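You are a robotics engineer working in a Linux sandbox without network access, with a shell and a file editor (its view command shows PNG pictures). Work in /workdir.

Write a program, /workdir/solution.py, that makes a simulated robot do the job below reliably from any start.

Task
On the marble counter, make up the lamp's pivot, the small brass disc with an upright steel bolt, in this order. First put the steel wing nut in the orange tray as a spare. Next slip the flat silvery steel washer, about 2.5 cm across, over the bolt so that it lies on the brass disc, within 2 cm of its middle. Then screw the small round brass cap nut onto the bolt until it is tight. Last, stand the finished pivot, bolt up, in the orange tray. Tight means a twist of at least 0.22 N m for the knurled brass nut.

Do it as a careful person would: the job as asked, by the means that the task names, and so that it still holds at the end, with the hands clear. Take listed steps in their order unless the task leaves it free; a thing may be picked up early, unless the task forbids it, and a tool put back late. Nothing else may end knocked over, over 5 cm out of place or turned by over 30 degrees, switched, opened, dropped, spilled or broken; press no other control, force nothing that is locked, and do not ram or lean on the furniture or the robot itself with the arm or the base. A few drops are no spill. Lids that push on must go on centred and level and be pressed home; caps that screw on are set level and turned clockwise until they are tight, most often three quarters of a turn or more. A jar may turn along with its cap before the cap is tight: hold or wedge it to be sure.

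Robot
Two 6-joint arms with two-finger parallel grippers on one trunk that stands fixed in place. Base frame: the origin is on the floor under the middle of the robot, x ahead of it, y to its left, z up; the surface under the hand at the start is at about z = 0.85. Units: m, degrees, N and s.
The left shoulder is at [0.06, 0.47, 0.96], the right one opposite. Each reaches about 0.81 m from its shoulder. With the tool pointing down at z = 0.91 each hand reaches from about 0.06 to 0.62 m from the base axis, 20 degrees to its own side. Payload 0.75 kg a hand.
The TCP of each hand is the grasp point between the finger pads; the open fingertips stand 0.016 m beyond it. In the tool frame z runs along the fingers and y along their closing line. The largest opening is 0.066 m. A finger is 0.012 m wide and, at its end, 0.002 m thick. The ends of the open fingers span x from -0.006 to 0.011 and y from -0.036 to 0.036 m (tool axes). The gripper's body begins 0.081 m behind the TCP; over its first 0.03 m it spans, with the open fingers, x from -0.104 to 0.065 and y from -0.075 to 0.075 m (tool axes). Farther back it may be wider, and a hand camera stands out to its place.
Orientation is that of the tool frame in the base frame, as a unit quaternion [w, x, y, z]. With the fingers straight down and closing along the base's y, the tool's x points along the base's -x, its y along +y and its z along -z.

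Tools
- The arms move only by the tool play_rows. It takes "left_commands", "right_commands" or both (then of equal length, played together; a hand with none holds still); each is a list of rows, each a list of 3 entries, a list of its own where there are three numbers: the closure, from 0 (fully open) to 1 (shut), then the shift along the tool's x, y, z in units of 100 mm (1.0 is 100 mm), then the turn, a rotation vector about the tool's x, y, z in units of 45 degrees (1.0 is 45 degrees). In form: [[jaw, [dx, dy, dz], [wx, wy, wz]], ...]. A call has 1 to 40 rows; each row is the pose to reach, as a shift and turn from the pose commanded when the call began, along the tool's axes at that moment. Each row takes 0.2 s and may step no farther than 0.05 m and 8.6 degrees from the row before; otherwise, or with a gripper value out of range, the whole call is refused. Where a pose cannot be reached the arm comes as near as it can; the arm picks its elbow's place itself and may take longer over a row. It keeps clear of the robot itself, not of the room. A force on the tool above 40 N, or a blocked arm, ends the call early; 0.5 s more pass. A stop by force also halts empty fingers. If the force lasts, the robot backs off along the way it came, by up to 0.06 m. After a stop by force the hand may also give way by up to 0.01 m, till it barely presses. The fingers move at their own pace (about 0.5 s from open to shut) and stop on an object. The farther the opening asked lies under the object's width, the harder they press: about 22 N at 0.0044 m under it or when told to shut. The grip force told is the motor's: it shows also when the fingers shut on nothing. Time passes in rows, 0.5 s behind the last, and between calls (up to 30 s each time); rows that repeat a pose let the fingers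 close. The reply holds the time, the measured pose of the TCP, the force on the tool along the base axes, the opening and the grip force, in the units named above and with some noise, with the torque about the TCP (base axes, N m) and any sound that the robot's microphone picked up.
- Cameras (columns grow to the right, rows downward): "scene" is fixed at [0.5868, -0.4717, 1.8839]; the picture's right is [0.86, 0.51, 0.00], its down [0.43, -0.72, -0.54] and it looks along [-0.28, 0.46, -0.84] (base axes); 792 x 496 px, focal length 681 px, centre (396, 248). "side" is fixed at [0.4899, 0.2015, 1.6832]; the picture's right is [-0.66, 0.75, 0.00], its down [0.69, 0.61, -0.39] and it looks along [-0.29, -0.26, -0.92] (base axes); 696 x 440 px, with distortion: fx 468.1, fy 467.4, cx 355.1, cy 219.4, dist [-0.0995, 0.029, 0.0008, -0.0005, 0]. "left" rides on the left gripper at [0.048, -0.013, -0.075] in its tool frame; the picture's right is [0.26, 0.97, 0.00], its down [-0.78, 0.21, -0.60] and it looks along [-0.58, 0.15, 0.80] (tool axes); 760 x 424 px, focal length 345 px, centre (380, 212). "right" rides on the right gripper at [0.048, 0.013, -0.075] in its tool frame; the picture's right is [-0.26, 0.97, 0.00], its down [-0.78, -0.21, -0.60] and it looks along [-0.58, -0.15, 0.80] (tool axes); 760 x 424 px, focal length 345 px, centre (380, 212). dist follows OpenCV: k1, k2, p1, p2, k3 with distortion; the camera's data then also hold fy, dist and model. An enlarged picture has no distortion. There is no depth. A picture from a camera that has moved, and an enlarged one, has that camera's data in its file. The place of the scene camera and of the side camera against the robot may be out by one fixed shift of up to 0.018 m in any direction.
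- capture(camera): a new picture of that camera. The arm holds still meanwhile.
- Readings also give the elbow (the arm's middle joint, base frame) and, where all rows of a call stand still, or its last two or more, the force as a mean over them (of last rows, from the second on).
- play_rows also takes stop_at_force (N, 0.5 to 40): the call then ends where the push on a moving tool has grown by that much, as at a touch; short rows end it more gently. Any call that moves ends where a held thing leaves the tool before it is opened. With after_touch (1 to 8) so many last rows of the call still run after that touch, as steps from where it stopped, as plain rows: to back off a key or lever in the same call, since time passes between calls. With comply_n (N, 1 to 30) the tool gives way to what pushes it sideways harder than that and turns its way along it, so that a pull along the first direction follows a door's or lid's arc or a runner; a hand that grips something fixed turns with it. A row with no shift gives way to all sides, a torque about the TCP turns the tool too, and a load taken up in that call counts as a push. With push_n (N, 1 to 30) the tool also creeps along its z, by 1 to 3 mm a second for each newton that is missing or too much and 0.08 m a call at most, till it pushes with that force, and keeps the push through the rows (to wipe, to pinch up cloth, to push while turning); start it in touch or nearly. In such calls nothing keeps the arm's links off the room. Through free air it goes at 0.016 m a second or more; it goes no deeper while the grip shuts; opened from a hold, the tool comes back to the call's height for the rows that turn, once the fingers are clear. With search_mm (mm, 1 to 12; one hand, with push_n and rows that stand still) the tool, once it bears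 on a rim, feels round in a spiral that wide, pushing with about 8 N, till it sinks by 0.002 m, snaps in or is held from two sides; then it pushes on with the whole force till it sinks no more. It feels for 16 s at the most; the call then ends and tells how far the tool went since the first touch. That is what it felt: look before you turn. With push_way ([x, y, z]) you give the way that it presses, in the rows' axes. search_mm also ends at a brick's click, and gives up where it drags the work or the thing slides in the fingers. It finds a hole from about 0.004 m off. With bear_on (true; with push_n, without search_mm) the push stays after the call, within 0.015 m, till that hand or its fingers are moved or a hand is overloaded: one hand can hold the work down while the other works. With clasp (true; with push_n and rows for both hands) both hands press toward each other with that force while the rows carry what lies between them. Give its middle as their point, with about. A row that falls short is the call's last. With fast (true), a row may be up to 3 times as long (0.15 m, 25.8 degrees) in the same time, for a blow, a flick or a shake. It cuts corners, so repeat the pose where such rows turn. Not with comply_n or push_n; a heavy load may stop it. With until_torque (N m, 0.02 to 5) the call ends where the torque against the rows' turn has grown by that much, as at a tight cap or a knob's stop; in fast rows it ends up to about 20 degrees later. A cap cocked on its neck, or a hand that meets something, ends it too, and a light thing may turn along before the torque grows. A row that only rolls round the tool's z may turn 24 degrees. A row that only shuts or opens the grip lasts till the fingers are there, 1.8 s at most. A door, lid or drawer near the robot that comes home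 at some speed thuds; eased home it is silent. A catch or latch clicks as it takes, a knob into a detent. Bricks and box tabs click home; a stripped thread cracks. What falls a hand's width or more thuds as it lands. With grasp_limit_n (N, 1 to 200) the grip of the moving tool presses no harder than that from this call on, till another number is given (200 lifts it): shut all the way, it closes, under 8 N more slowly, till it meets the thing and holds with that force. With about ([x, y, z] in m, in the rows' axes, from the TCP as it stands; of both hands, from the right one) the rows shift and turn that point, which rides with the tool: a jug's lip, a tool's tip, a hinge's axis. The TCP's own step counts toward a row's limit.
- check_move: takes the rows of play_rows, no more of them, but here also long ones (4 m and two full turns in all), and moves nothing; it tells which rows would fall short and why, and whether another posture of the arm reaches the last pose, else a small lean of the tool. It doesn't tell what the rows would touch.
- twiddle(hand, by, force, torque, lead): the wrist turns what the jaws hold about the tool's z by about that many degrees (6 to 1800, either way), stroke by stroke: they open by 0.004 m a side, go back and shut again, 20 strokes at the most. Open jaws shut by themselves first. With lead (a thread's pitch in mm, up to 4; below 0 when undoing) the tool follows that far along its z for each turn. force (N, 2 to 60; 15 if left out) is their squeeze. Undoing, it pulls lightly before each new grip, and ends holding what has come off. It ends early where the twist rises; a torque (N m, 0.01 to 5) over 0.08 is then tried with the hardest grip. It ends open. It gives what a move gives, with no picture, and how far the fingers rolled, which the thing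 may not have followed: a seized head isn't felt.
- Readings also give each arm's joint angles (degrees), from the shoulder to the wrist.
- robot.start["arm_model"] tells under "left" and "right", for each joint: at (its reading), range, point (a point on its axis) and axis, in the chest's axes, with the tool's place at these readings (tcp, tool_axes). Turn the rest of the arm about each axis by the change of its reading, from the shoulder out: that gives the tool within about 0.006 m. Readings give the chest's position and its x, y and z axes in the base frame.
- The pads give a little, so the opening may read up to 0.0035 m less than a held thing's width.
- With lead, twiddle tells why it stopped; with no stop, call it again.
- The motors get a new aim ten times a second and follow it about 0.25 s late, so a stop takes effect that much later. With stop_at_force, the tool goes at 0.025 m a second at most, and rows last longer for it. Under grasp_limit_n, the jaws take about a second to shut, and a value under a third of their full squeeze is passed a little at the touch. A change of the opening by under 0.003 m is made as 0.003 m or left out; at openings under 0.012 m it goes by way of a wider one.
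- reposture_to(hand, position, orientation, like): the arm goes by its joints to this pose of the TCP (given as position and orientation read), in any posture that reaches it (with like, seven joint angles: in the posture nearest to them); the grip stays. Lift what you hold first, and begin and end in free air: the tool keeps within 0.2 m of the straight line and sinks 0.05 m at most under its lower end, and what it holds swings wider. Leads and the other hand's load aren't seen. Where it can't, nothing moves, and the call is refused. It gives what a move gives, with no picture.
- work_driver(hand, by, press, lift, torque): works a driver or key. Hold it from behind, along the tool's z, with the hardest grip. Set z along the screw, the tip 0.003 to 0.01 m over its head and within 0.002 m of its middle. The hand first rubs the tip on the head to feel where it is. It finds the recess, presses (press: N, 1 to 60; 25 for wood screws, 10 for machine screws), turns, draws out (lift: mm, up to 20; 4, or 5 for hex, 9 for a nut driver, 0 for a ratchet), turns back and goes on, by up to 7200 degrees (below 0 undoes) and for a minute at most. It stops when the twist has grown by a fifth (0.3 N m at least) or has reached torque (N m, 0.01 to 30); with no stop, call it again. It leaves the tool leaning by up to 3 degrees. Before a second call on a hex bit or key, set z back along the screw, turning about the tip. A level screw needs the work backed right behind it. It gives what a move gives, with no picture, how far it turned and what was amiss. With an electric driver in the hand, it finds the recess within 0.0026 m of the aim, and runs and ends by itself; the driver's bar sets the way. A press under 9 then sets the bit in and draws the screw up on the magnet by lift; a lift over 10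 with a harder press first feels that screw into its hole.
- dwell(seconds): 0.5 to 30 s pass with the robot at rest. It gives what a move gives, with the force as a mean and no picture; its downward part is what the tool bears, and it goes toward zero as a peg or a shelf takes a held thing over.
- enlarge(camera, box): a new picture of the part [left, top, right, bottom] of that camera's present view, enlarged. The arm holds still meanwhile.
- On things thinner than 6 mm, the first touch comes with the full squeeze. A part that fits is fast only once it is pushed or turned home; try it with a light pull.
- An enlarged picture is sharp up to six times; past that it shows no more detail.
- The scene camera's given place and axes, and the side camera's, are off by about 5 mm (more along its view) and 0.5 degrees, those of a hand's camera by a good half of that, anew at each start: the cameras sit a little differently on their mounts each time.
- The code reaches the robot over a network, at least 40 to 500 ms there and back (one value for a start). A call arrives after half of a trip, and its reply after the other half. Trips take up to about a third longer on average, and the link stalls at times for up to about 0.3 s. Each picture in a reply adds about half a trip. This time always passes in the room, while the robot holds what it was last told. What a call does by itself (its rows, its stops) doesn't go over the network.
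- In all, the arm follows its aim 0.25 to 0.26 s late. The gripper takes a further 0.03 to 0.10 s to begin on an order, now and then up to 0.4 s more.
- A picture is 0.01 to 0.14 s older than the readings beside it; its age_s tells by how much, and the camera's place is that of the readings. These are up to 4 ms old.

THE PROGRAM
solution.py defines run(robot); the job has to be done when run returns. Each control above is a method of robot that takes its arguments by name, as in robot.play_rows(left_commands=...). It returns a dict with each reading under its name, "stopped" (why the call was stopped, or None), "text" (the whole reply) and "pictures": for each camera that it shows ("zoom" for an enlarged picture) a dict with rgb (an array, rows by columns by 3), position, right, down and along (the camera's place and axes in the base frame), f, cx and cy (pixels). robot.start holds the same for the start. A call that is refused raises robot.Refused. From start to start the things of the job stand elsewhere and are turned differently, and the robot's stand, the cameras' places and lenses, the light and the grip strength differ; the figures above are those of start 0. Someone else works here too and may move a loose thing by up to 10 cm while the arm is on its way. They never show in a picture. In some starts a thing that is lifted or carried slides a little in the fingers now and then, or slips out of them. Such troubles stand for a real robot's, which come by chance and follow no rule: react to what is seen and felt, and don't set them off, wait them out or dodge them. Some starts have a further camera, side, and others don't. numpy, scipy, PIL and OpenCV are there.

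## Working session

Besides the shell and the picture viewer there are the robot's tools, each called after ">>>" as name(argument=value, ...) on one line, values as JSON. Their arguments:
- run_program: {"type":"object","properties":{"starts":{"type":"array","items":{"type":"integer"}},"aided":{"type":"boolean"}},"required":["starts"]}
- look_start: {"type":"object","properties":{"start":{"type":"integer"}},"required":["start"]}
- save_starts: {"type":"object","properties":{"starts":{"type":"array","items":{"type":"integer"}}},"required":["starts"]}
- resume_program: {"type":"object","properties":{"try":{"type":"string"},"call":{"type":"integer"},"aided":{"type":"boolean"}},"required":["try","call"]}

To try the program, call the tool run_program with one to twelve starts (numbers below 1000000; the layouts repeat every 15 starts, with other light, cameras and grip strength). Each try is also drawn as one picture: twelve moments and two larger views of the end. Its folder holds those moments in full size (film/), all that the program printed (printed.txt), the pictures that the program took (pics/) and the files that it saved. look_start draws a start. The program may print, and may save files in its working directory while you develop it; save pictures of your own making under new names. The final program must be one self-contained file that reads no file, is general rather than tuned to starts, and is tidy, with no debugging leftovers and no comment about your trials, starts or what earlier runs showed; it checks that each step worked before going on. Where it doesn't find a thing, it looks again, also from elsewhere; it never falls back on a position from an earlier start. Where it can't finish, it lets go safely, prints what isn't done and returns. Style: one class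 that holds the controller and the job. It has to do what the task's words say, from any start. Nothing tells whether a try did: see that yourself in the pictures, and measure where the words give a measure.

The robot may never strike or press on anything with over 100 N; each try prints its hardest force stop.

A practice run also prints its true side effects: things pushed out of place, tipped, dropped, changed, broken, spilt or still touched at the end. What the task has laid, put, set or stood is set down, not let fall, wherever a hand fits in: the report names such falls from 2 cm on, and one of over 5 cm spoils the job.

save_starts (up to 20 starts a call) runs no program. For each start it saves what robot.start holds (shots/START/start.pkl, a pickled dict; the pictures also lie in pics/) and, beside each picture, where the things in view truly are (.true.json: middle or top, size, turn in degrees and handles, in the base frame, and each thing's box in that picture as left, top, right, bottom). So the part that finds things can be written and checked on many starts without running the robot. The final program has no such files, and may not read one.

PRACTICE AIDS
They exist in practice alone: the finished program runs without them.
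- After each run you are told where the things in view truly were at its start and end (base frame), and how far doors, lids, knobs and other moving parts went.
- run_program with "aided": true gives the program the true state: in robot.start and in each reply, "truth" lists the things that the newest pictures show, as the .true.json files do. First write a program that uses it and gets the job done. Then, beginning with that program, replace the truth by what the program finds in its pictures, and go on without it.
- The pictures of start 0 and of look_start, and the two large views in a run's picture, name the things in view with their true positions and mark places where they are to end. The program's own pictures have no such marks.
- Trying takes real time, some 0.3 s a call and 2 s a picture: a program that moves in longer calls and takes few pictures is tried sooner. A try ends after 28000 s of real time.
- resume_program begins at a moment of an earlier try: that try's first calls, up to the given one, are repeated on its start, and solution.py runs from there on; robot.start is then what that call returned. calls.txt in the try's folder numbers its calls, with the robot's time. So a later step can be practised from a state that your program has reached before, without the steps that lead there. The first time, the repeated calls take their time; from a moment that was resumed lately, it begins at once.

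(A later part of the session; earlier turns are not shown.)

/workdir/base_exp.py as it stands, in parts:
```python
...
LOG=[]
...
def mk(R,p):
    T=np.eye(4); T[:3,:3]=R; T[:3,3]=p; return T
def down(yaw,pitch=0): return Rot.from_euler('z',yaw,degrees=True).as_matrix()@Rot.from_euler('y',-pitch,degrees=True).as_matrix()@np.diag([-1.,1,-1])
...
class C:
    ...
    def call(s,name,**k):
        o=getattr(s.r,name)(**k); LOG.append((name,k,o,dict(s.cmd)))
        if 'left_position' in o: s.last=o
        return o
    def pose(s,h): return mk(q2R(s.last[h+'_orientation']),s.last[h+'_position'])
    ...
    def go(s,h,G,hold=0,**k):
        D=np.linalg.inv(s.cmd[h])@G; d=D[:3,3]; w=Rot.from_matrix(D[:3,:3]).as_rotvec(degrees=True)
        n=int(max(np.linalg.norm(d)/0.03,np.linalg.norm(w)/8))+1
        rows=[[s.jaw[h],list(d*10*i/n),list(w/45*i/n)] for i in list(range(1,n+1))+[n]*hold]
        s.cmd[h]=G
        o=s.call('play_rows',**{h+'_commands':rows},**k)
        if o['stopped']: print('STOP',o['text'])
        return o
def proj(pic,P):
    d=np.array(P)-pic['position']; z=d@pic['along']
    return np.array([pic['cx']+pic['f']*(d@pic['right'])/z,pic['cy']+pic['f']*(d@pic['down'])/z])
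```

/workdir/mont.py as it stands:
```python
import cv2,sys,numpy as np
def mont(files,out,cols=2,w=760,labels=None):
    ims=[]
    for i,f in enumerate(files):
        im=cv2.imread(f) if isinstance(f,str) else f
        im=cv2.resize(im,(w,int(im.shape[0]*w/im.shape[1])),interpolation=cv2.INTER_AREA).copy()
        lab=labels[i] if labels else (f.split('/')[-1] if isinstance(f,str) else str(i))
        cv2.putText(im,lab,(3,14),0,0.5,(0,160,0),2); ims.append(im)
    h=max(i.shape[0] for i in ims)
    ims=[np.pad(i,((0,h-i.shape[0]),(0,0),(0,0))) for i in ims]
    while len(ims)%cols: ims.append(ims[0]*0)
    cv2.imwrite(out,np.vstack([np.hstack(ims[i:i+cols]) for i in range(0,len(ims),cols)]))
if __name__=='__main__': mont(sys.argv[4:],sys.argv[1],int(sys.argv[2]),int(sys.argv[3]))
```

View /workdir/v/a.jpg

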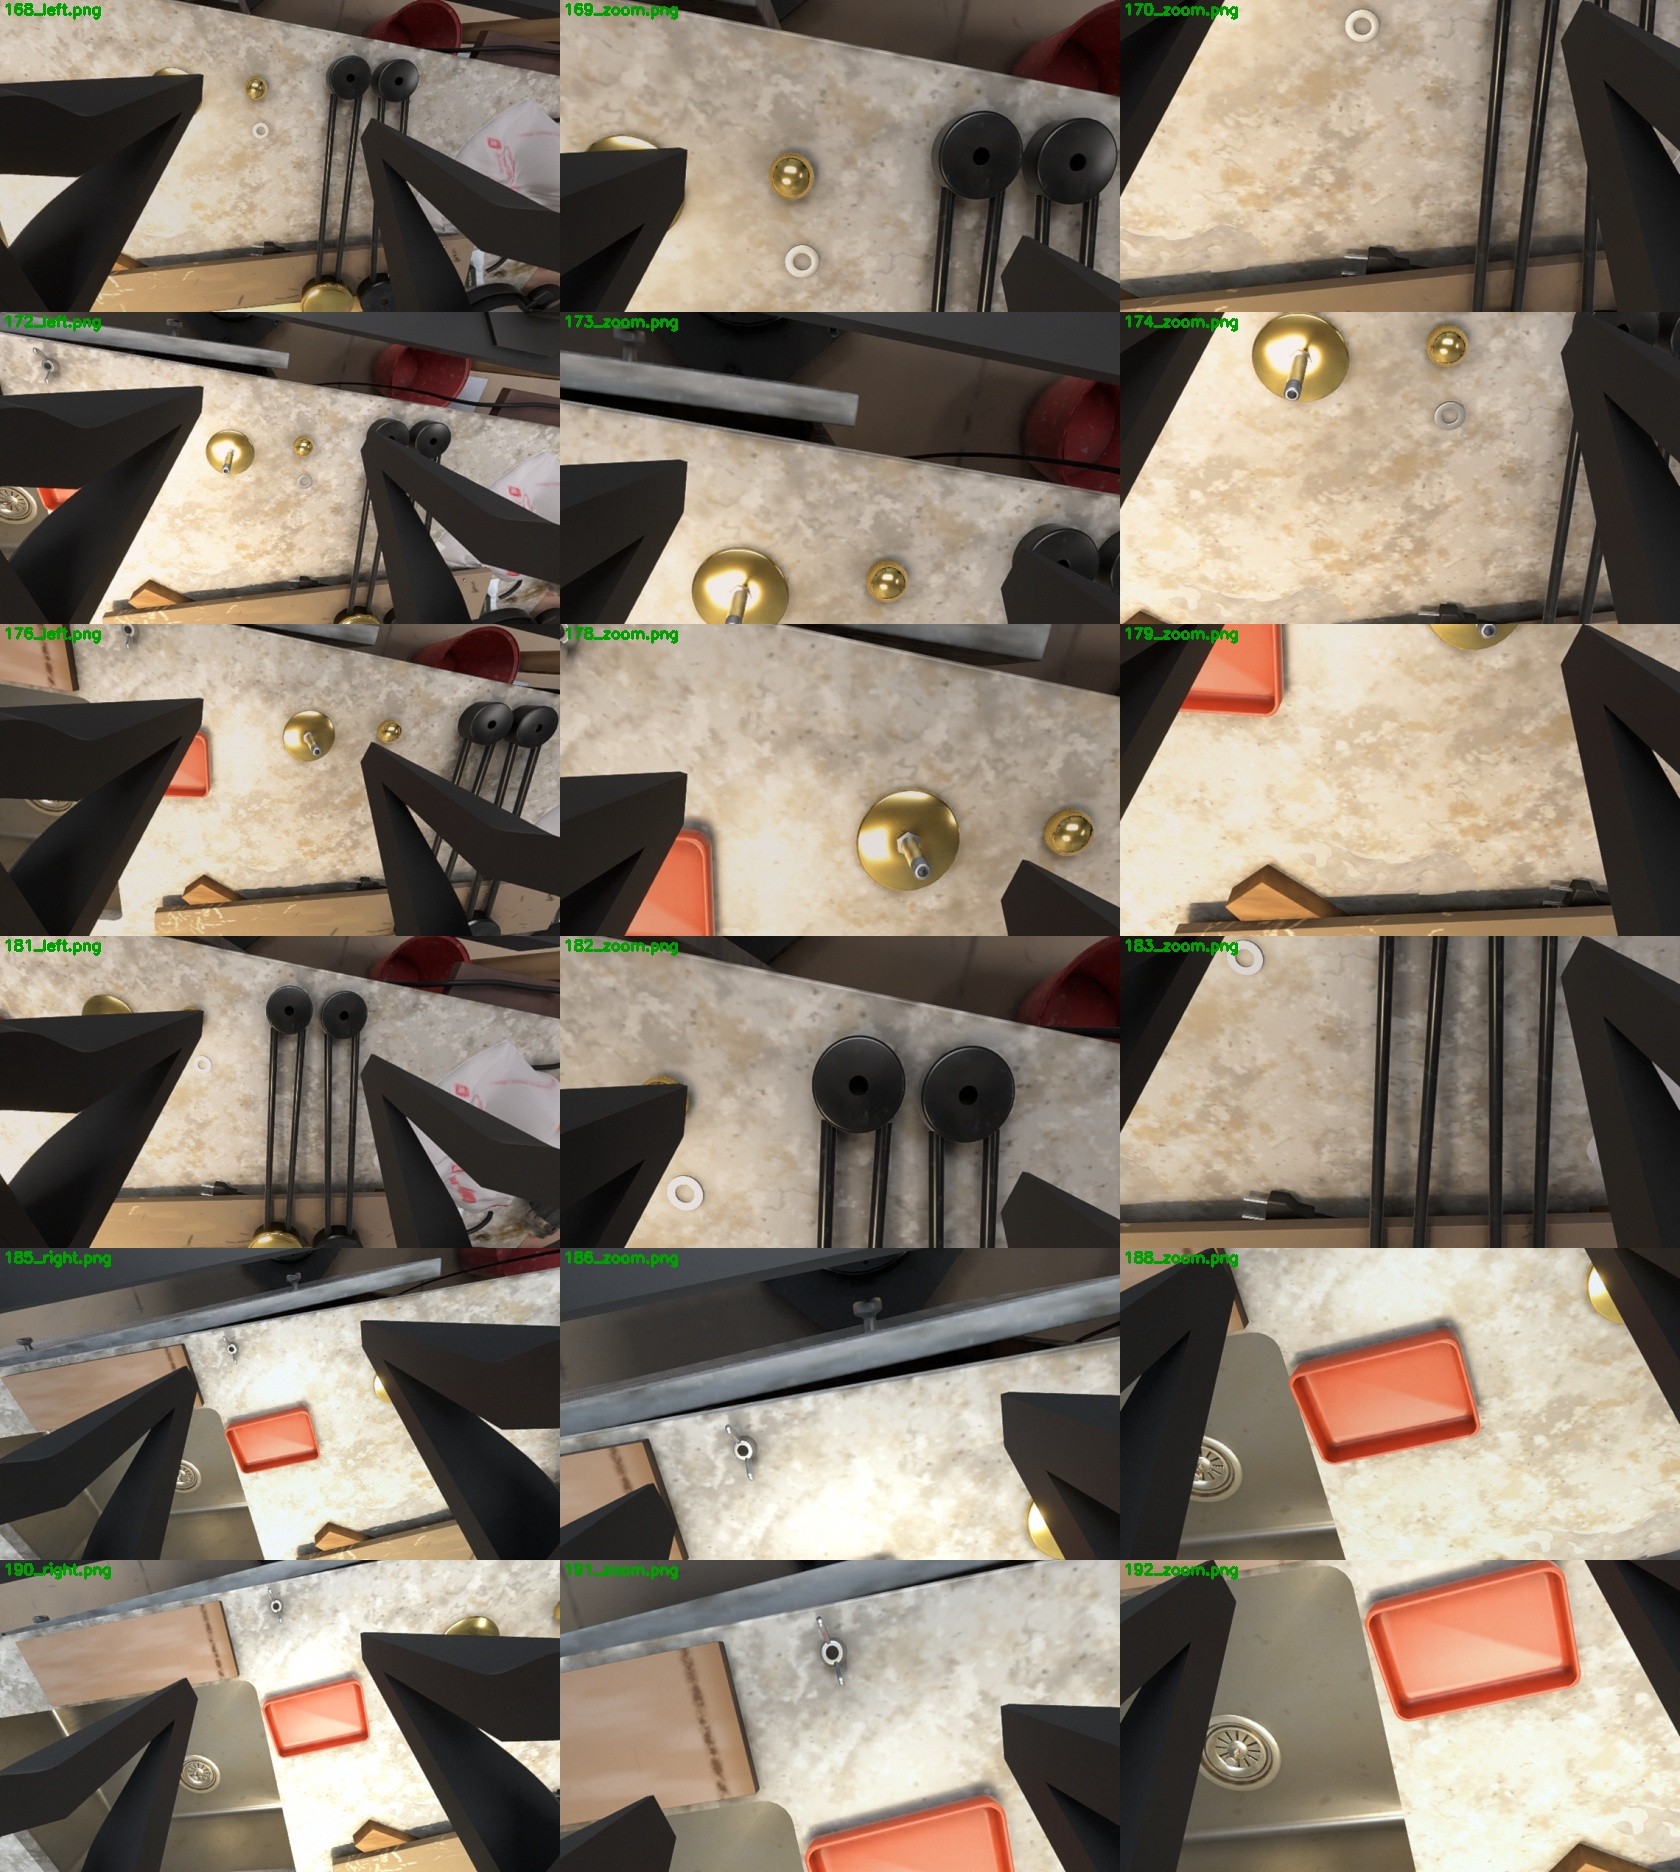

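```bash
cd /workdir; cat > an3.py <<'E'
from base_exp import *
np.set_printoptions(precision=4,suppress=True,linewidth=200)
for s in [0,1,2,3,4,9,15]:
    d=pickle.load(open(f'shots/{s}/start.pkl','rb'))
    for h in ('left','right'):
        p=d['pictures'][h]; R=np.array(d['arm_model'][h]['tool_axes']).T
        print(s,h,R.T@(p['position']-d[h+'_position']),R.T@p['along'],R.T@p['right'],p['f'],d[h+'_orientation'])
E
python3 an3.py
cat > vis0.py <<'E'
import numpy as np, cv2
from scipy.spatial.transform import Rotation as Rot
from scipy.optimize import least_squares
def view_of(p):
    R=Rot.from_matrix(np.array([p['right'],p['down'],p['along']]).T).as_matrix()
    return dict(rgb=p['rgb'],K=np.array([[p['f'],0,p['cx']-.5],[0,p.get('fy',p['f']),p['cy']-.5],[0,0,1]]),R=R,C=np.array(p['position'],float))
def project(v,P):
    d=(np.asarray(P)-v['C'])@v['R']@v['K'].T; return d[...,:2]/d[...,2:]
def ground(v,uv,z=0.85):
    uv=np.asarray(uv,float); d=np.concatenate([uv,np.ones(uv.shape[:-1]+(1,))],-1)@np.linalg.inv(v['K']).T@v['R'].T
    return v['C']+d*((z-v['C'][2])/d[...,2:])
def warp(v,img,org,size,res,z=0.85):
    A=np.array([[res,0,org[0]-v['C'][0]],[0,res,org[1]-v['C'][1]],[0,0,z-v['C'][2]]])
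    return cv2.warpPerspective(img,v['K']@v['R'].T@A,size,flags=cv2.INTER_LINEAR|cv2.WARP_INVERSE_MAP)
def marble(rgb):
    f=cv2.GaussianBlur(rgb,(0,0),1.0).astype(np.float32); mx=f.max(2); mn=f.min(2)
    m=(mx>0.3*np.percentile(mx,95))&(mn>0.55*mx)&(mn<250)
    return cv2.erode(m.astype(np.uint8),np.ones((5,5),np.uint8),borderValue=0)
def texture(v,org,size,res):
    if 'g' not in v:
        f=v['rgb'].astype(np.float32); v['g']=np.log(cv2.GaussianBlur(0.6*f[...,2]+0.4*f[...,1],(0,0),0.7)+5); v['m']=marble(v['rgb']).astype(np.float32)
    g=warp(v,v['g'],org,size,res); m=(warp(v,v['m'],org,size,res)>0.99).astype(np.float32)
    B=lambda a,s: cv2.GaussianBlur(a*m,(0,0),s/res)/(cv2.GaussianBlur(m,(0,0),s/res)+1e-4)
    t=B(g,0.0006)-B(g,0.003); t=t/np.sqrt(B(t*t,0.006)+0.008**2)
    return t*m,m
def match(ta,ma,tb,mb,half,reach,step):
    A=[];Bp=[]; both=cv2.blur(ma*cv2.dilate(mb,np.ones((reach,reach))),(2*half+1,2*half+1)); e=half+reach
    for y in range(e,ta.shape[0]-e,step):
        for x in range(e,ta.shape[1]-e,step):
            if both[y,x]<0.8: continue
            r=cv2.matchTemplate(tb[y-e:y+e+1,x-e:x+e+1],ta[y-half:y+half+1,x-half:x+half+1],cv2.TM_CCOEFF_NORMED)
            _,s,_,(i,j)=cv2.minMaxLoc(r)
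            if s<0.5 or s>0.9999 or min(i,j)==0 or max(i,j)==2*reach: continue
            dx=(r[j,i-1]-r[j,i+1])/(2*(r[j,i-1]+r[j,i+1]-2*s)); dy=(r[j-1,i]-r[j+1,i])/(2*(r[j-1,i]+r[j+1,i]-2*s))
            A.append((x,y));Bp.append((x+i-reach+dx,y+j-reach+dy))
    return np.array(A,float).reshape(-1,2),np.array(Bp,float).reshape(-1,2)
def pairs(va,vb,org,size,res,half,reach,step,tol):
    a,b=match(*va['t'],*vb['t'],half,reach,step)
    if len(a)<10: return None
    H,inl=cv2.findHomography(a,b,cv2.RANSAC,tol)
    if H is None or inl.sum()<10: return None
    inl=inl.ravel()>0
    W=lambda p: np.c_[p*res+org,np.full(len(p),0.85)]
    return project(va,W(a[inl])),project(vb,W(b[inl])),len(a)
E
cat > an4.py <<'E'
from base_exp import *
from vis0 import *
import sys,time
np.set_printoptions(precision=2,suppress=True,linewidth=200)
L=pickle.load(open(sys.argv[1]+'/log.pkl','rb'))
V=[];st=-1;S=[]
for name,k,o,cmd in L[-24:]:
    if name=='play_rows': st+=1; h=list(k)[0][:-9]; S.append((h,np.array(o[h+'_position']),o[h+'_joint angles']))
    else:
        v=view_of(list(o['pictures'].values())[0]); v['st']=st; v['R0']=v['R']; v['C0']=v['C']; V.append(v)
n=st+1; x=np.zeros((n,6)); org=np.array([0.15,-0.3])
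def apply(x):
    for v in V:
        D=Rot.from_rotvec(x[v['st'],3:]).as_matrix(); p=S[v['st']][1]
        v['R']=D@v['R0']; v['C']=p+x[v['st'],:3]+D@(v['C0']-p)
for res,half,reach,step,tol in((0.001,14,50,14,2.0),(0.0005,18,8,24,1.0),(0.0005,18,4,24,0.7)):
    t0=time.time(); size=(int(0.55/res),int(0.8/res))
    for v in V: v['t']=texture(v,org,size,res)
    M=[]
    for i,a in enumerate(V):
        for b in V[:i]:
            if a['st']!=b['st']:
                m=pairs(a,b,org,size,res,half,reach,step,tol)
                if m: M.append((a,b,m))
    def f(y):
        y=y.reshape(n,6); apply(y)
        r=[((project(b,ground(a,m[0]))-m[1])/b['K'][0,0]*0.35/0.0002).ravel() for a,b,m in M]
        return np.concatenate(r+[(y[:,:3]/0.005).ravel(),(y[:,3:]/0.07).ravel()])
    t1=time.time()
    r=least_squares(f,x.ravel(),loss='soft_l1',f_scale=2,x_scale=np.tile([.005]*3+[.02]*3,n)); x=r.x.reshape(n,6); apply(x)
    print(len(M),sum(len(m[2][0]) for m in M),sum(m[2][2] for m in M),'rms mm',np.sqrt(np.mean(r.fun**2))*0.2,np.median(abs(r.fun))*0.2,t1-t0,time.time()-t1)
    for i in range(n): print(S[i][0],S[i][1],x[i,:3]*1000,np.degrees(x[i,3:]))
T=0;W=0;I=0
for v in V:
    t,m=texture(v,org,size,res); w=m*(v['K'][0,0]/345)**2; T=T+t*w; W=W+w; I=I+warp(v,v['rgb'],org,size,res)*w[...,None]
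T=T/(W+1e-6); pickle.dump((T.astype(np.float32),(W>0).astype(np.float32),org,res),open(sys.argv[1]+'/map.pkl','wb'))
cv2.imwrite('v/a.jpg',np.clip(128+50*T,0,255).T[150:950,200:1400])
E
python3 an4.py runs/003_start9;python3 an4.py runs/003_start3
```

```text
0 left [ 0.0479 -0.0126 -0.0741] [-0.5769  0.1525  0.8023] [0.256  0.9668 0.0003] 345.4 [-0.004, 0.001, 1.0, 0.003]
0 right [ 0.0483  0.012  -0.0747] [-0.5771 -0.1525  0.8022] [-0.2556  0.9668 -0.0002] 345.4 [-0.003, 0.0, 1.0, -0.004]
1 left [ 0.0482 -0.0125 -0.074 ] [-0.5778  0.1524  0.8018] [0.2563 0.9666 0.0011] 345.4 [-0.004, 0.001, 1.0, 0.004]
1 right [ 0.0483  0.0118 -0.0747] [-0.5776 -0.1532  0.8017] [-0.2559  0.9667  0.0004] 345.4 [-0.004, -0.001, 1.0, -0.005]
2 left [ 0.0481 -0.0129 -0.0739] [-0.5768  0.1529  0.8025] [0.2569 0.9664 0.0005] 345.4 [-0.003, 0.0, 1.0, 0.005]
2 right [ 0.0488  0.013  -0.0747] [-0.5772 -0.1527  0.8021] [-0.2554  0.9668  0.0001] 345.4 [-0.002, 0.0, 1.0, -0.005]
3 left [ 0.0484 -0.0127 -0.074 ] [-0.5765  0.1518  0.8029] [0.2568 0.9665 0.0016] 345.4 [-0.003, 0.0, 1.0, 0.004]
3 right [ 0.0476  0.013  -0.0747] [-0.5768 -0.1538  0.8023] [-0.2553  0.9669  0.0019] 345.4 [-0.004, 0.0, 1.0, -0.006]
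4 left [ 0.0485 -0.0131 -0.074 ] [-0.5753  0.1519  0.8037] [ 0.255   0.967  -0.0002] 345.4 [-0.004, 0.0, 1.0, 0.003]
4 right [ 0.0477  0.013  -0.0744] [-0.575  -0.1537  0.8036] [-0.2572  0.9663  0.0007] 345.4 [-0.003, -0.001, 1.0, -0.006]
9 left [ 0.0478 -0.0132 -0.0742] [-0.5768  0.1536  0.8024] [ 0.2551  0.9669 -0.0019] 345.4 [-0.004, 0.0, 1.0, 0.004]
9 right [ 0.0489  0.0129 -0.0745] [-0.5766 -0.1518  0.8028] [-0.2569  0.9665 -0.0018] 345.4 [-0.002, 0.0, 1.0, -0.005]
15 left [ 0.0484 -0.0131 -0.0744] [-0.5759  0.1533  0.803 ] [ 0.2569  0.9665 -0.0001] 345.4 [-0.005, 0.001, 1.0, 0.003]
15 right [ 0.0488  0.0135 -0.0746] [-0.5763 -0.1522  0.8029] [-0.2549  0.9669  0.0002] 345.4 [-0.003, 0.0, 1.0, -0.004]
102 10921 13215 rms mm 2.624092200038567 0.5603324296464282 4.41008996963501 8.85355544090271
left [0.3 0.2 1.1] [  -8.78 -113.66 -304.83] [ 1.07  3.66 -3.04]
left [0.24 0.12 1.1 ] [  47.87  -39.71 -304.89] [ 1.84  2.85 -3.15]
left [0.3  0.03 1.1 ] [  -4.46   45.09 -299.02] [ 3.69  3.9  -3.37]
left [0.29 0.3  1.08] [  -2.63 -210.52 -287.33] [ 0.19  3.56 -3.17]
right [ 0.24 -0.03  1.1 ] [  48.9    78.41 -303.18] [0.7  1.61 6.49]
right [ 0.3  -0.09  1.08] [  -8.49  136.31 -291.03] [1.21 1.67 6.33]
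0 0 0 rms mm 7.24059091243777e-10 0.0 2.3396661281585693 0.06426143646240234
left [0.3 0.2 1.1] [0. 0. 0.] [0. 0. 0.]
left [0.24 0.12 1.1 ] [0. 0. 0.] [0. 0. 0.]
left [0.3  0.03 1.1 ] [0. 0. 0.] [0. 0. 0.]
left [0.29 0.3  1.08] [0. 0. 0.] [0. 0. 0.]
right [ 0.24 -0.03  1.1 ] [0. 0. 0.] [0. 0. 0.]
right [ 0.3  -0.09  1.08] [0. 0. 0.] [0. 0. 0.]
0 0 0 rms mm 7.24059091243777e-10 0.0 5.78889799118042 0.0076236724853515625
left [0.3 0.2 1.1] [0. 0. 0.] [0. 0. 0.]
left [0.24 0.12 1.1 ] [0. 0. 0.] [0. 0. 0.]
left [0.3  0.03 1.1 ] [0. 0. 0.] [0. 0. 0.]
left [0.29 0.3  1.08] [0. 0. 0.] [0. 0. 0.]
right [ 0.24 -0.03  1.1 ] [0. 0. 0.] [0. 0. 0.]
right [ 0.3  -0.09  1.08] [0. 0. 0.] [0. 0. 0.]
92 8229 10338 rms mm 2.805101009267624 0.5104185499287064 3.971874952316284 5.445180892944336
left [0.3 0.2 1.1] [  -8.06 -112.08 -304.53] [ 3.26 -0.56 -1.02]
left [0.24 0.12 1.1 ] [  47.93  -38.04 -303.93] [ 3.06 -1.31 -0.96]
left [0.29 0.04 1.1 ] [  -2.67   41.83 -302.43] [4.51 0.67 0.16]
left [0.29 0.31 1.1 ] [  -3.44 -209.82 -298.55] [ 3.31  0.05 -1.22]
right [ 0.24 -0.03  1.1 ] [  43.71   75.63 -307.21] [-0.4  -0.24  0.95]
right [ 0.3  -0.1   1.09] [ -11.38  133.96 -294.54] [-0.4  -0.36  1.1 ]
0 0 0 rms mm 4.094654322885827e-19 0.0 2.1720621585845947 0.05878853797912598
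left [0.3 0.2 1.1] [0. 0. 0.] [0. 0. 0.]
left [0.24 0.12 1.1 ] [ 0. -0.  0.] [0. 0. 0.]
left [0.29 0.04 1.1 ] [0. 0. 0.] [0. 0. 0.]
left [0.29 0.31 1.1 ] [0. 0. 0.] [0. 0. 0.]
right [ 0.24 -0.03  1.1 ] [0. 0. 0.] [0. 0. 0.]
right [ 0.3  -0.1   1.09] [0. 0. 0.] [0. 0. 0.]
6 210 326 rms mm 1.0493632153483394 0.9945331700554594 4.969561576843262 0.010075807571411133
left [0.3 0.2 1.1] [0. 0. 0.] [0. 0. 0.]
left [0.24 0.12 1.1 ] [ 0. -0.  0.] [0. 0. 0.]
left [0.29 0.04 1.1 ] [0. 0. 0.] [0. 0. 0.]
left [0.29 0.31 1.1 ] [0. 0. 0.] [0. 0. 0.]
right [ 0.24 -0.03  1.1 ] [0. 0. 0.] [0. 0. 0.]
right [ 0.3  -0.1   1.09] [0. 0. 0.] [0. 0. 0.][ WARN:0@23.608] global loadsave.cpp:1063 imwrite_ Unsupported depth image for selected encoder is fallbacked to CV_8U.
[ WARN:0@18.710] global loadsave.cpp:1063 imwrite_ Unsupported depth image for selected encoder is fallbacked to CV_8U.
```

View /workdir/v/a.jpg

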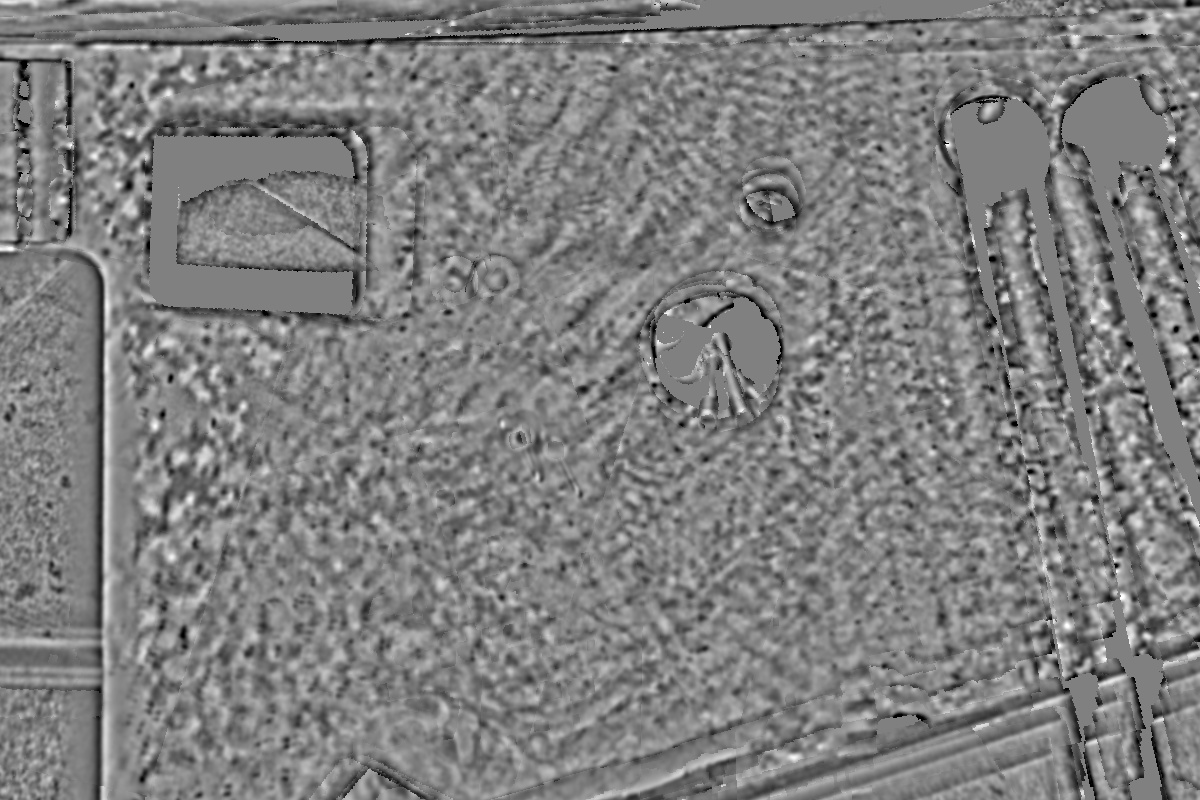

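```bash
cd /workdir; python3 - <<'E'
s=open('an4.py').read()
s=s.replace("(y[:,3:]/0.07).ravel()])","(y[:,3:]/0.07).ravel()])")
s=s.replace("""        return np.concatenate(r+[""","""        r=np.concatenate(r); r=[np.sign(r)*np.sqrt(np.log1p((r/tol**2)**2))]
        return np.concatenate(r+[y[:,2:3].mean(0)/0.00002,""").replace("loss='soft_l1',f_scale=2,","")
s=s.replace("    for i in range(n): print","    if reach==4:\n      print([ (V.index(a),V.index(b),len(m[0]),round(float(np.median(np.linalg.norm(ground(a,m[0])-ground(b,m[1]),axis=1)))*1000,2)) for a,b,m in M[::3]])\n      for i in range(n): print")
s=s.replace("np.clip(128+50*T,0,255).T","np.clip(128+50*T,0,255).astype(np.uint8).T")
open('an4.py','w').write(s)
E
python3 an4.py runs/003_start9;python3 an4.py runs/003_start3
```

```text
102 10921 13215 rms mm 0.21789784338836224 0.05652350309277369 4.3754003047943115 3.5019261837005615
77 9012 10329 rms mm 0.0853741164963703 0.046326829210976 6.755724906921387 2.501283645629883
79 9348 10706 rms mm 0.12007051503685767 0.08099461378310875 5.513018369674683 2.1671149730682373
92 8229 10338 rms mm 0.21541816033239447 0.0535381439367075 3.785628080368042 3.0031790733337402
85 9248 10562 rms mm 0.15639256065165108 0.0813801401879588 6.050713062286377 21.273215770721436
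82 8401 9901 rms mm 0.20136110229539883 0.12497751517024464 6.443310022354126 11.120493173599243Traceback (most recent call last):
  File "/workdir/an4.py", line 34, in <module>
    print([ (V.index(a),V.index(b),len(m[0]),round(float(np.median(np.linalg.norm(ground(a,m[0])-ground(b,m[1]),axis=1)))*1000,2)) for a,b,m in M[::3]])
             ~~~~~~~^^^
ValueError: The truth value of an array with more than one element is ambiguous. Use a.any() or a.all()
Traceback (most recent call last):
  File "/workdir/an4.py", line 34, in <module>
    print([ (V.index(a),V.index(b),len(m[0]),round(float(np.median(np.linalg.norm(ground(a,m[0])-ground(b,m[1]),axis=1)))*1000,2)) for a,b,m in M[::3]])
             ~~~~~~~^^^
ValueError: The truth value of an array with more than one element is ambiguous. Use a.any() or a.all()
```

```bash
cd /workdir; sed -i "s/V.index(a),V.index(b)/a['st'],b['st']/" an4.py
python3 an4.py runs/003_start9;python3 an4.py runs/003_start3
```

```text
102 10921 13215 rms mm 0.21789784338836224 0.05652350309277369 5.619157791137695 4.241217374801636
77 9012 10329 rms mm 0.0853741164963703 0.046326829210976 8.572234392166138 3.0692081451416016
79 9348 10706 rms mm 0.12007051503685767 0.08099461378310875 7.659164190292358 1.9381349086761475
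[(1, 0, 495, 0.1), (1, 0, 123, 0.06), (1, 0, 103, 0.08), (2, 0, 87, 0.04), (2, 1, 59, 0.05), (3, 0, 216, 0.1), (3, 1, 224, 0.1), (3, 0, 109, 0.06), (3, 1, 78, 0.05), (3, 0, 209, 0.09), (3, 1, 199, 0.09), (4, 0, 38, 0.06), (4, 1, 49, 0.09), (4, 3, 110, 0.09), (4, 0, 45, 0.08), (4, 2, 87, 0.07), (4, 0, 55, 0.07), (4, 2, 82, 0.06), (5, 0, 40, 0.05), (5, 1, 48, 0.05), (5, 3, 68, 0.05), (5, 4, 117, 0.1), (5, 0, 49, 0.05), (5, 3, 14, 0.06), (5, 4, 63, 0.05), (5, 1, 61, 0.06), (5, 4, 174, 0.07)]
left [0.3 0.2 1.1] [-5.23  5.58  2.99] [ 0.91  3.31 -4.73]
left [0.24 0.12 1.1 ] [-2.04  7.81  2.71] [ 1.7   2.6  -4.84]
left [0.3  0.03 1.1 ] [-1.7  11.86 -2.98] [ 2.62  2.32 -5.13]
left [0.29 0.3  1.08] [-7.85  2.29  1.7 ] [-0.01  3.46 -4.75]
right [ 0.24 -0.03  1.1 ] [-5.68 -5.93 -2.1 ] [0.46 1.45 4.77]
right [ 0.3  -0.09  1.08] [-6.56 -5.49 -2.29] [0.84 1.68 4.58]
92 8229 10338 rms mm 0.21541816033239447 0.0535381439367075 5.31613302230835 3.568850040435791
85 9248 10562 rms mm 0.15639256065165108 0.0813801401879588 8.182356357574463 24.155440092086792
82 8401 9901 rms mm 0.20136110229539883 0.12497751517024464 6.7920756340026855 11.382099628448486
[(1, 0, 406, 0.12), (1, 0, 138, 0.08), (1, 0, 91, 0.08), (2, 0, 102, 0.99), (2, 1, 62, 1.45), (2, 0, 138, 0.26), (2, 1, 242, 0.36), (3, 0, 133, 0.13), (3, 1, 150, 0.12), (3, 0, 124, 0.08), (3, 1, 117, 0.1), (3, 2, 22, 1.03), (3, 0, 146, 0.08), (3, 2, 40, 0.21), (4, 0, 25, 0.19), (4, 1, 78, 0.17), (4, 3, 75, 0.09), (4, 0, 22, 0.09), (4, 2, 56, 0.89), (4, 1, 38, 0.24), (4, 2, 250, 0.49), (5, 0, 15, 0.15), (5, 1, 40, 0.13), (5, 3, 66, 0.08), (5, 4, 50, 0.12), (5, 2, 21, 1.25), (5, 4, 17, 0.1), (5, 4, 264, 0.08)]
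left [0.3 0.2 1.1] [9.99 9.23 0.64] [ 3.18 -0.74 -3.12]
left [0.24 0.12 1.1 ] [ 9.77 10.75 -0.03] [ 2.94 -1.46 -3.07]
left [0.29 0.04 1.1 ] [ 3.16 13.55 -0.01] [ 2.36 -1.14 -2.39]
left [0.29 0.31 1.1 ] [11.92  9.43  1.72] [ 3.23 -0.   -3.27]
right [ 0.24 -0.03  1.1 ] [ 5.68  6.57 -0.97] [-0.62 -0.25 -1.08]
right [ 0.3  -0.1   1.09] [ 3.58  5.44 -1.35] [-0.64 -0.14 -0.97]
```

View /workdir/v/a.jpg

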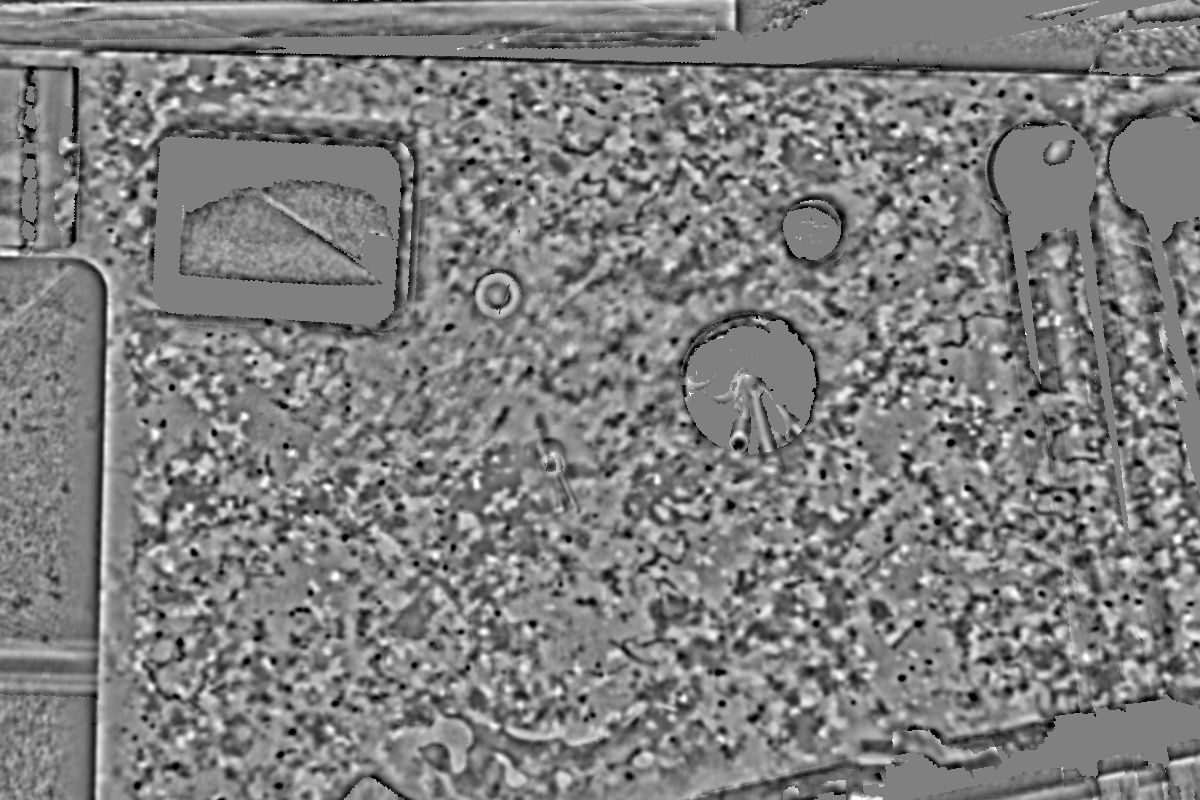

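```bash
cd /workdir; cat > an5.py <<'E'
from base_exp import *
from vis0 import *
import sys,time
np.set_printoptions(precision=2,suppress=True,linewidth=200)
L=pickle.load(open(sys.argv[1]+'/log.pkl','rb'))
T,Wm,org,res=pickle.load(open(sys.argv[1]+'/map.pkl','rb'))
size=T.shape[::-1]
x=np.r_[-.005,.005,.003,np.radians([1,3,-4.7])]
for name,k,o,cmd in L[:60]:
    if name=='play_rows': p=np.array(o['left_position']); q=o['left_joint angles']
    if name!='capture': continue
    v=view_of(o['pictures']['left']); R0=v['R'];C0=v['C']
    def apply(x):
        D=Rot.from_rotvec(x[3:]).as_matrix(); v['R']=D@R0; v['C']=p+x[:3]+D@(C0-p)
    for reach in (24,4):
        apply(x); a,b=match(*texture(v,org,size,res),T,Wm,18,reach,24)
        H,inl=cv2.findHomography(a,b,cv2.RANSAC,1.0); inl=inl.ravel()>0
        W=lambda p: np.c_[p*res+org,np.full(len(p),0.85)]
        uv=project(v,W(a[inl])); P=W(b[inl])
        def f(x): apply(x); return (project(v,P)-uv).ravel()
        r=least_squares(f,x,x_scale=[.005]*3+[.02]*3,loss='soft_l1',f_scale=0.3); x=r.x
    print(inl.sum(),np.std(r.fun).round(2),x[:3]*1000,np.degrees(x[3:]),q)
print(L[4][2].keys())
E
python3 an5.py runs/003_start9
```

```text
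381 0.16 [-4.81  5.97  1.78] [ 1.76  3.3  -4.24] [46.8, 16.7, 0.0, 84.7, -0.2, 78.9, 46.9]
381 0.16 [-4.89  6.04  1.49] [ 1.79  3.29 -4.24] [47.1, 16.7, 0.0, 84.7, -0.2, 78.8, 47.2]
381 0.15 [-4.8   6.03  1.4 ] [ 1.75  3.24 -4.25] [47.1, 16.8, 0.0, 84.6, 0.3, 78.8, 47.2]
385 0.14 [-4.62  6.08  1.82] [ 1.77  3.25 -4.29] [47.6, 17.1, 0.0, 84.2, 0.3, 79.1, 47.6]
385 0.16 [-4.88  5.99  1.69] [ 1.75  3.27 -4.3 ] [47.7, 17.5, 0.0, 83.8, 0.8, 79.3, 47.7]
398 0.15 [-4.49  5.99  1.64] [ 1.75  3.24 -4.29] [48.1, 17.6, 0.0, 83.7, 0.8, 79.4, 48.0]
395 0.15 [-4.39  6.05  1.78] [ 1.73  3.23 -4.3 ] [48.2, 17.8, 0.0, 83.6, 1.2, 79.6, 48.1]
394 0.15 [-4.39  6.12  1.75] [ 1.73  3.22 -4.31] [48.3, 17.8, 0.0, 83.5, 1.2, 79.6, 48.2]
394 0.15 [-4.4   6.    1.73] [ 1.72  3.22 -4.31] [48.3, 17.8, 0.0, 83.5, 1.2, 79.7, 48.1]
391 0.15 [-4.62  5.83  1.73] [ 1.74  3.25 -4.3 ] [48.1, 17.8, 0.0, 83.4, 0.9, 79.7, 48.1]
396 0.16 [-4.6   5.92  1.51] [ 1.71  3.26 -4.3 ] [47.7, 17.8, 0.0, 83.4, 0.9, 79.7, 47.7]
387 0.15 [-4.54  6.18  1.5 ] [ 1.73  3.25 -4.29] [47.5, 17.9, 0.0, 83.4, 0.7, 79.2, 47.5]
379 0.15 [-4.61  6.08  1.5 ] [ 1.73  3.28 -4.29] [47.3, 17.8, 0.0, 83.8, 0.5, 78.8, 47.2]
384 0.16 [-4.91  6.12  1.33] [ 1.71  3.31 -4.25] [46.9, 17.8, 0.0, 83.8, 0.3, 78.8, 46.9]
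381 0.17 [-4.83  6.06  1.49] [ 1.75  3.35 -4.21] [46.7, 17.8, 0.0, 84.2, -0.3, 78.4, 46.7]
359 0.16 [-4.94  6.11  1.54] [ 1.77  3.36 -4.22] [46.6, 17.8, 0.0, 84.4, -0.5, 78.3, 46.7]
369 0.17 [-5.19  5.78  1.37] [ 1.72  3.37 -4.19] [46.2, 17.7, 0.0, 84.4, -0.5, 78.3, 46.4]
355 0.18 [-4.78  5.88  1.12] [ 1.79  3.42 -4.16] [46.1, 17.7, 0.0, 84.9, -1.0, 77.7, 45.8]
359 0.17 [-4.92  5.5   1.07] [ 1.73  3.41 -4.17] [45.8, 17.5, 0.0, 85.2, -1.0, 77.6, 45.5]
362 0.18 [-5.09  5.8   1.08] [ 1.76  3.43 -4.15] [45.7, 17.4, 0.0, 85.3, -1.5, 77.6, 45.5]
364 0.17 [-5.16  5.82  1.08] [ 1.76  3.43 -4.15] [45.7, 17.3, 0.0, 85.3, -1.5, 77.6, 45.5]
358 0.18 [-5.17  5.87  1.08] [ 1.76  3.42 -4.15] [45.7, 17.3, 0.0, 85.3, -1.5, 77.5, 45.5]
353 0.16 [-5.34  5.96  0.94] [ 1.75  3.42 -4.16] [45.8, 17.3, 0.0, 85.3, -1.2, 77.5, 45.5]
366 0.17 [-4.97  5.83  1.2 ] [ 1.78  3.39 -4.19] [46.1, 17.3, 0.0, 85.4, -1.1, 77.5, 46.3]
368 0.17 [-4.83  5.9   1.27] [ 1.82  3.38 -4.18] [46.4, 17.2, 0.0, 85.3, -1.1, 77.5, 46.6]
382 0.16 [-4.9   5.85  1.34] [ 1.74  3.36 -4.22] [46.4, 17.2, 0.0, 85.1, -0.3, 78.1, 46.6]
382 0.16 [-4.92  5.85  1.32] [ 1.77  3.32 -4.22] [46.8, 17.2, 0.0, 84.9, -0.3, 78.3, 46.9]
dict_keys(['stopped', 'text', 'taken', 'truth', 'pictures'])
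```

```bash
cd /workdir; cp base_exp.py solution.py; cat >> solution.py <<'E'
def zoom(c,h,P,k):
    o=c.call('capture',camera=h); u=proj(o['pictures'][h],P)
    w,hh=380/k,212/k; x=np.clip(u[0],w,760-w); y=np.clip(u[1],hh,424-hh)
    c.call('enlarge',camera=h,box=[int(x-w),int(y-hh),int(x+w),int(y+hh)])
def run(robot):
    c=C(robot)
    for h in ('left','right'):
        c.call('enlarge',camera=h,box=[230,70,530,237])
    c.go('left',mk(down(0),[0.33,0.3,1.08]),hold=2)
    c.go('right',mk(down(45,20),[0.36,-0.02,0.97]),hold=2)
    c.go('right',mk(down(60,45),[0.395,-0.0,0.925]),hold=2)
    zoom(c,'right',[0.408,0.17,0.88],3.5)
    zoom(c,'right',[0.447,0.071,0.86],4)
    c.go('right',mk(down(90,45),[0.36,0.03,0.925]),hold=2)
    zoom(c,'right',[0.33,0.2,0.86],6)
    zoom(c,'right',[0.408,0.17,0.88],3)
    c.jaw['left']=0.5
    c.go('left',mk(down(0),[0.33,0.2,0.91]),hold=2)
    zoom(c,'right',[0.33,0.2,0.92],2.5)
    c.go('left',mk(down(-90),[0.33,0.2,0.91]),hold=2)
    zoom(c,'right',[0.33,0.2,0.92],2.5)
    c.call('capture',camera='scene')
    pickle.dump(LOG,open('log.pkl','wb'))
E
```

```text
(no output)
```

>>> run_program(starts=[3], aided=true)

```text
start 3: the program ran to its end; ended at 19 s after 21 calls; force stops 0; side effects: none; picture: runs/004_start3/film.png
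truly, at the start (base frame, m): wing nut middle [0.447, 0.071, 0.86], turned -148.0 degrees; orange sponge dish middle [0.332, -0.063, 0.861], turned 88.0 degrees; washer middle [0.367, 0.043, 0.851], turned -88.0 degrees; brass pivot disc middle [0.408, 0.17, 0.88], turned -119.0 degrees; orange sponge dish top [0.332, -0.063, 0.853], turned 88.0 degrees; knurled brass nut middle [0.33, 0.2, 0.859], turned -90.0 degrees; plywood offcut middle [0.303, -0.302, 0.856], turned -90.0 degrees; lamp arm middle [0.483, 0.338, 0.882], turned -172.0 degrees; lamp arm middle [0.473, 0.418, 0.882], turned -166.0 degrees; crumpled clear wrapper middle [0.6, 0.083, 0.854]; two-pin lamp plug middle [0.599, 0.257, 0.857], turned -90.0 degrees; wood block middle [0.666, 0.013, 0.861], turned -90.0 degrees; brass hub cover middle [0.652, 0.362, 0.913], turned -172.0 degrees
truly, at the end (base frame, m): wing nut middle [0.447, 0.071, 0.86], turned -148.0 degrees; orange sponge dish middle [0.332, -0.063, 0.861], turned 88.0 degrees; washer middle [0.367, 0.043, 0.851], turned -88.0 degrees; brass pivot disc middle [0.408, 0.17, 0.88], turned -119.0 degrees; orange sponge dish top [0.332, -0.063, 0.853], turned 88.0 degrees; knurled brass nut middle [0.33, 0.2, 0.859], turned -90.0 degrees; lamp arm middle [0.483, 0.338, 0.882], turned -172.0 degrees; crumpled clear wrapper middle [0.6, 0.083, 0.854]; lamp arm middle [0.473, 0.418, 0.882], turned -166.0 degrees; two-pin lamp plug middle [0.599, 0.257, 0.857], turned -90.0 degrees; wood block middle [0.666, 0.013, 0.861], turned -90.0 degrees; plywood offcut middle [0.303, -0.302, 0.856], turned -90.0 degrees; long brown board middle [0.681, 0.25, 0.877], turned -75.0 degrees; brass hub cover middle [0.652, 0.362, 0.913], turned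 -172.0 degrees; small grub screw middle [0.532, 0.54, 0.884], turned -90.0 degrees; heat gun cord middle [0.279, 0.433, 0.585]
```

```bash
cd /workdir; P=runs/004_start3/pics; python3 mont.py v/a.jpg 2 760 $(ls $P/*zoom.png) $(ls $P/*right.png | tail -1) $(ls $P/*scene.png | tail -1)
```

```text
(no output)
```

View /workdir/v/a.jpg

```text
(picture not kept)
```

```bash
cd /workdir; cat > an6.py <<'E'
from base_exp import *
from vis0 import *
np.set_printoptions(precision=2,suppress=True,linewidth=200)
L=pickle.load(open('runs/004_start3/log.pkl','rb'))
def camR(h):
    s=1 if h=='left' else -1
    a=np.array([-0.5766,0.1528*s,0.8026]); r=np.array([0.2562*s,0.9666,0]); return Rot.from_matrix(np.array([r,np.cross(a,r),a]).T).as_matrix(),np.array([0.0482,-0.0128*s,-0.0745])
# outline of the fingers as straight lines
guess={'left':[[(5,138),(100,123),(112,127),(106,205),(5,405)],[(755,310),(672,264),(660,263),(626,327),(640,410)]],
'right':[[(755,98),(675,88),(663,91),(668,175),(755,340)],[(5,292),(78,238),(91,235),(126,303),(108,420)]]}
OUT={}
for i,h in ((1,'left'),(2,'right')):
    v=view_of(L[i][2]['pictures']['zoom']); v['R'],v['C']=camR(h)
    g=v['rgb'].astype(np.float32).max(2)
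    for poly in guess[h]:
        poly=np.array(poly,float); lines=[]
        for a,b in zip(poly,poly[1:]):
            t=(b-a)/np.linalg.norm(b-a); n=np.array([-t[1],t[0]]); pts=[]
            for s in np.linspace(.2,.8,25):
                o=np.arange(-4,4.01,.1); P=(a+(b-a)*s+o[:,None]*n).astype(np.float32)
                pr=cv2.remap(g,P[None,:,0],P[None,:,1],cv2.INTER_LINEAR)[0]
                if abs(pr[0]-pr[-1])>40: pts.append(P[np.argmin(abs(pr-(pr[0]+pr[-1])/2))])
            vx,vy,x,y=cv2.fitLine(np.array(pts),cv2.DIST_HUBER,0,.01,.01).ravel() if len(pts)>4 else (*t,*a)
            lines.append(np.cross([x,y,1],[x+vx,y+vy,1]))
        cs=[np.cross(a,b) for a,b in zip(lines,lines[1:])]; cs=np.array([c[:2]/c[2] for c in cs])
        OUT.setdefault(h,[]).append((lines,cs,poly)); print(h,cs.round(1).tolist()); print(ground(v,cs,0.016)*1000)
    OUT[h].append(v)
def model(m,s):
    xa,xb,t,dxo,dyo,dxi,zb=m
    return np.array([[xa+dxo,s*(33+t+dyo),6],[xa,s*(33+t),16],[xa,s*33,16],[xb,s*33,zb],[xb+dxi,s*33,6]])/1000
def f(x):
    r=[]
    for k,h in enumerate(OUT):
        v=dict(OUT[h][2]); v['C']=v['C']+x[7+3*k:10+3*k]/1000; v['R']=Rot.from_rotvec(x[13+3*k:16+3*k],degrees=True).as_matrix()@v['R']
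        for s,(lines,cs,poly) in zip((-1,1),OUT[h]):
            uv=np.c_[project(v,model(x[:7],s)),np.ones(5)]
            for j,l in enumerate(lines): r+=list(uv[j:j+2]@l/np.hypot(*l[:2]))
    return np.r_[r,x[7:13]/3*0.3,x[13:]/0.3*0.3]
r=least_squares(f,np.r_[-3,3,1.5,-2,1,4,16,np.zeros(12)]); print(r.x,r.fun)
E
python3 an6.py
cp base_exp.py solution.py; cat >> solution.py <<'E'
def run(robot):
    c=C(robot); rng=np.random.default_rng(0); np.set_printoptions(precision=1,suppress=True,linewidth=250)
    c.go('right',mk(down(0),[0.3,-0.25,1.1]))
    h='left'; K=c.kin[h]
    def err(G):
        T=c.pose(h); return G[:3,3]-T[:3,3],Rot.from_matrix(G[:3,:3]@T[:3,:3].T).as_rotvec()
    for gain in (1.0,0.7):
      for t in range(3):
        P=np.array([0.36,0.12,0.97])+rng.uniform(-.04,.04,3)*[1,1,0]
        c.go(h,mk(down(-30),P+[0,0,0.03]))
        for d in ([0,0,0],rng.uniform(-.003,.003,3)*[1,1,0]-[0,0,.004]):
            P=P+d; G=mk(down(-30),P); out=[]
            for i in range(7):
                dp,dr=err(G); g=gain if i else 1
                if i==0 and not np.any(d): c.go(h,mk(G[:3,:3],P+[0,0,.002]))
                else: c.go(h,mk(Rot.from_rotvec(dr*g*0.5).as_matrix()@c.cmd[h][:3,:3],c.cmd[h][:3,3]+dp*g))
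                out.append(-err(G)[0]*1000)
            c.call('dwell',seconds=1.5); out.append(-err(G)[0]*1000)
            print(gain,*out,np.degrees(err(G)[1]))
E
```

```text
left [[99.6, 122.3], [112.5, 126.2], [106.3, 205.7]]
[[  6.16 -32.72  16.  ]
 [  6.07 -31.34  16.  ]
 [ -3.66 -31.26  16.  ]]
left [[669.4, 263.4], [659.4, 262.0], [624.9, 326.9]]
[[ 5.85 34.15 16.  ]
 [ 5.72 32.92 16.  ]
 [-3.98 32.86 16.  ]]
right [[684.5, 86.0], [661.4, 88.9], [667.4, 175.2]]
[[ 9.48 35.53 16.  ]
 [ 9.79 33.18 16.  ]
 [-0.28 33.13 16.  ]]
right [[80.7, 236.0], [90.3, 234.3], [126.3, 303.3]]
[[  9.48 -33.51  16.  ]
 [  9.4  -32.33  16.  ]
 [ -0.48 -32.31  16.  ]]
[      23.19       20.64        0.9  -1203948.17  3198055.62       -1.         11.79       42.69       32.52        8.37      -42.7       -63.78      103.35       13.98      -14.23        9.14
     -101.85      -16.37      -80.83] [  -1.6    12.76    4.28    3.88   13.81    4.26   -9.94  -13.19    0.36    4.73   -1.19   -1.93  -13.1    -2.95  -17.32   -2.52   -1.05   -3.19   -3.81   -0.59    4.76  -19.77   11.93    9.1
    1.71    1.56   -2.48   -2.65   -2.06    2.94  -19.     31.05    4.27    3.25    0.84   -4.27   -6.38   10.34   13.98  -14.23    9.14 -101.85  -16.37  -80.83]
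```

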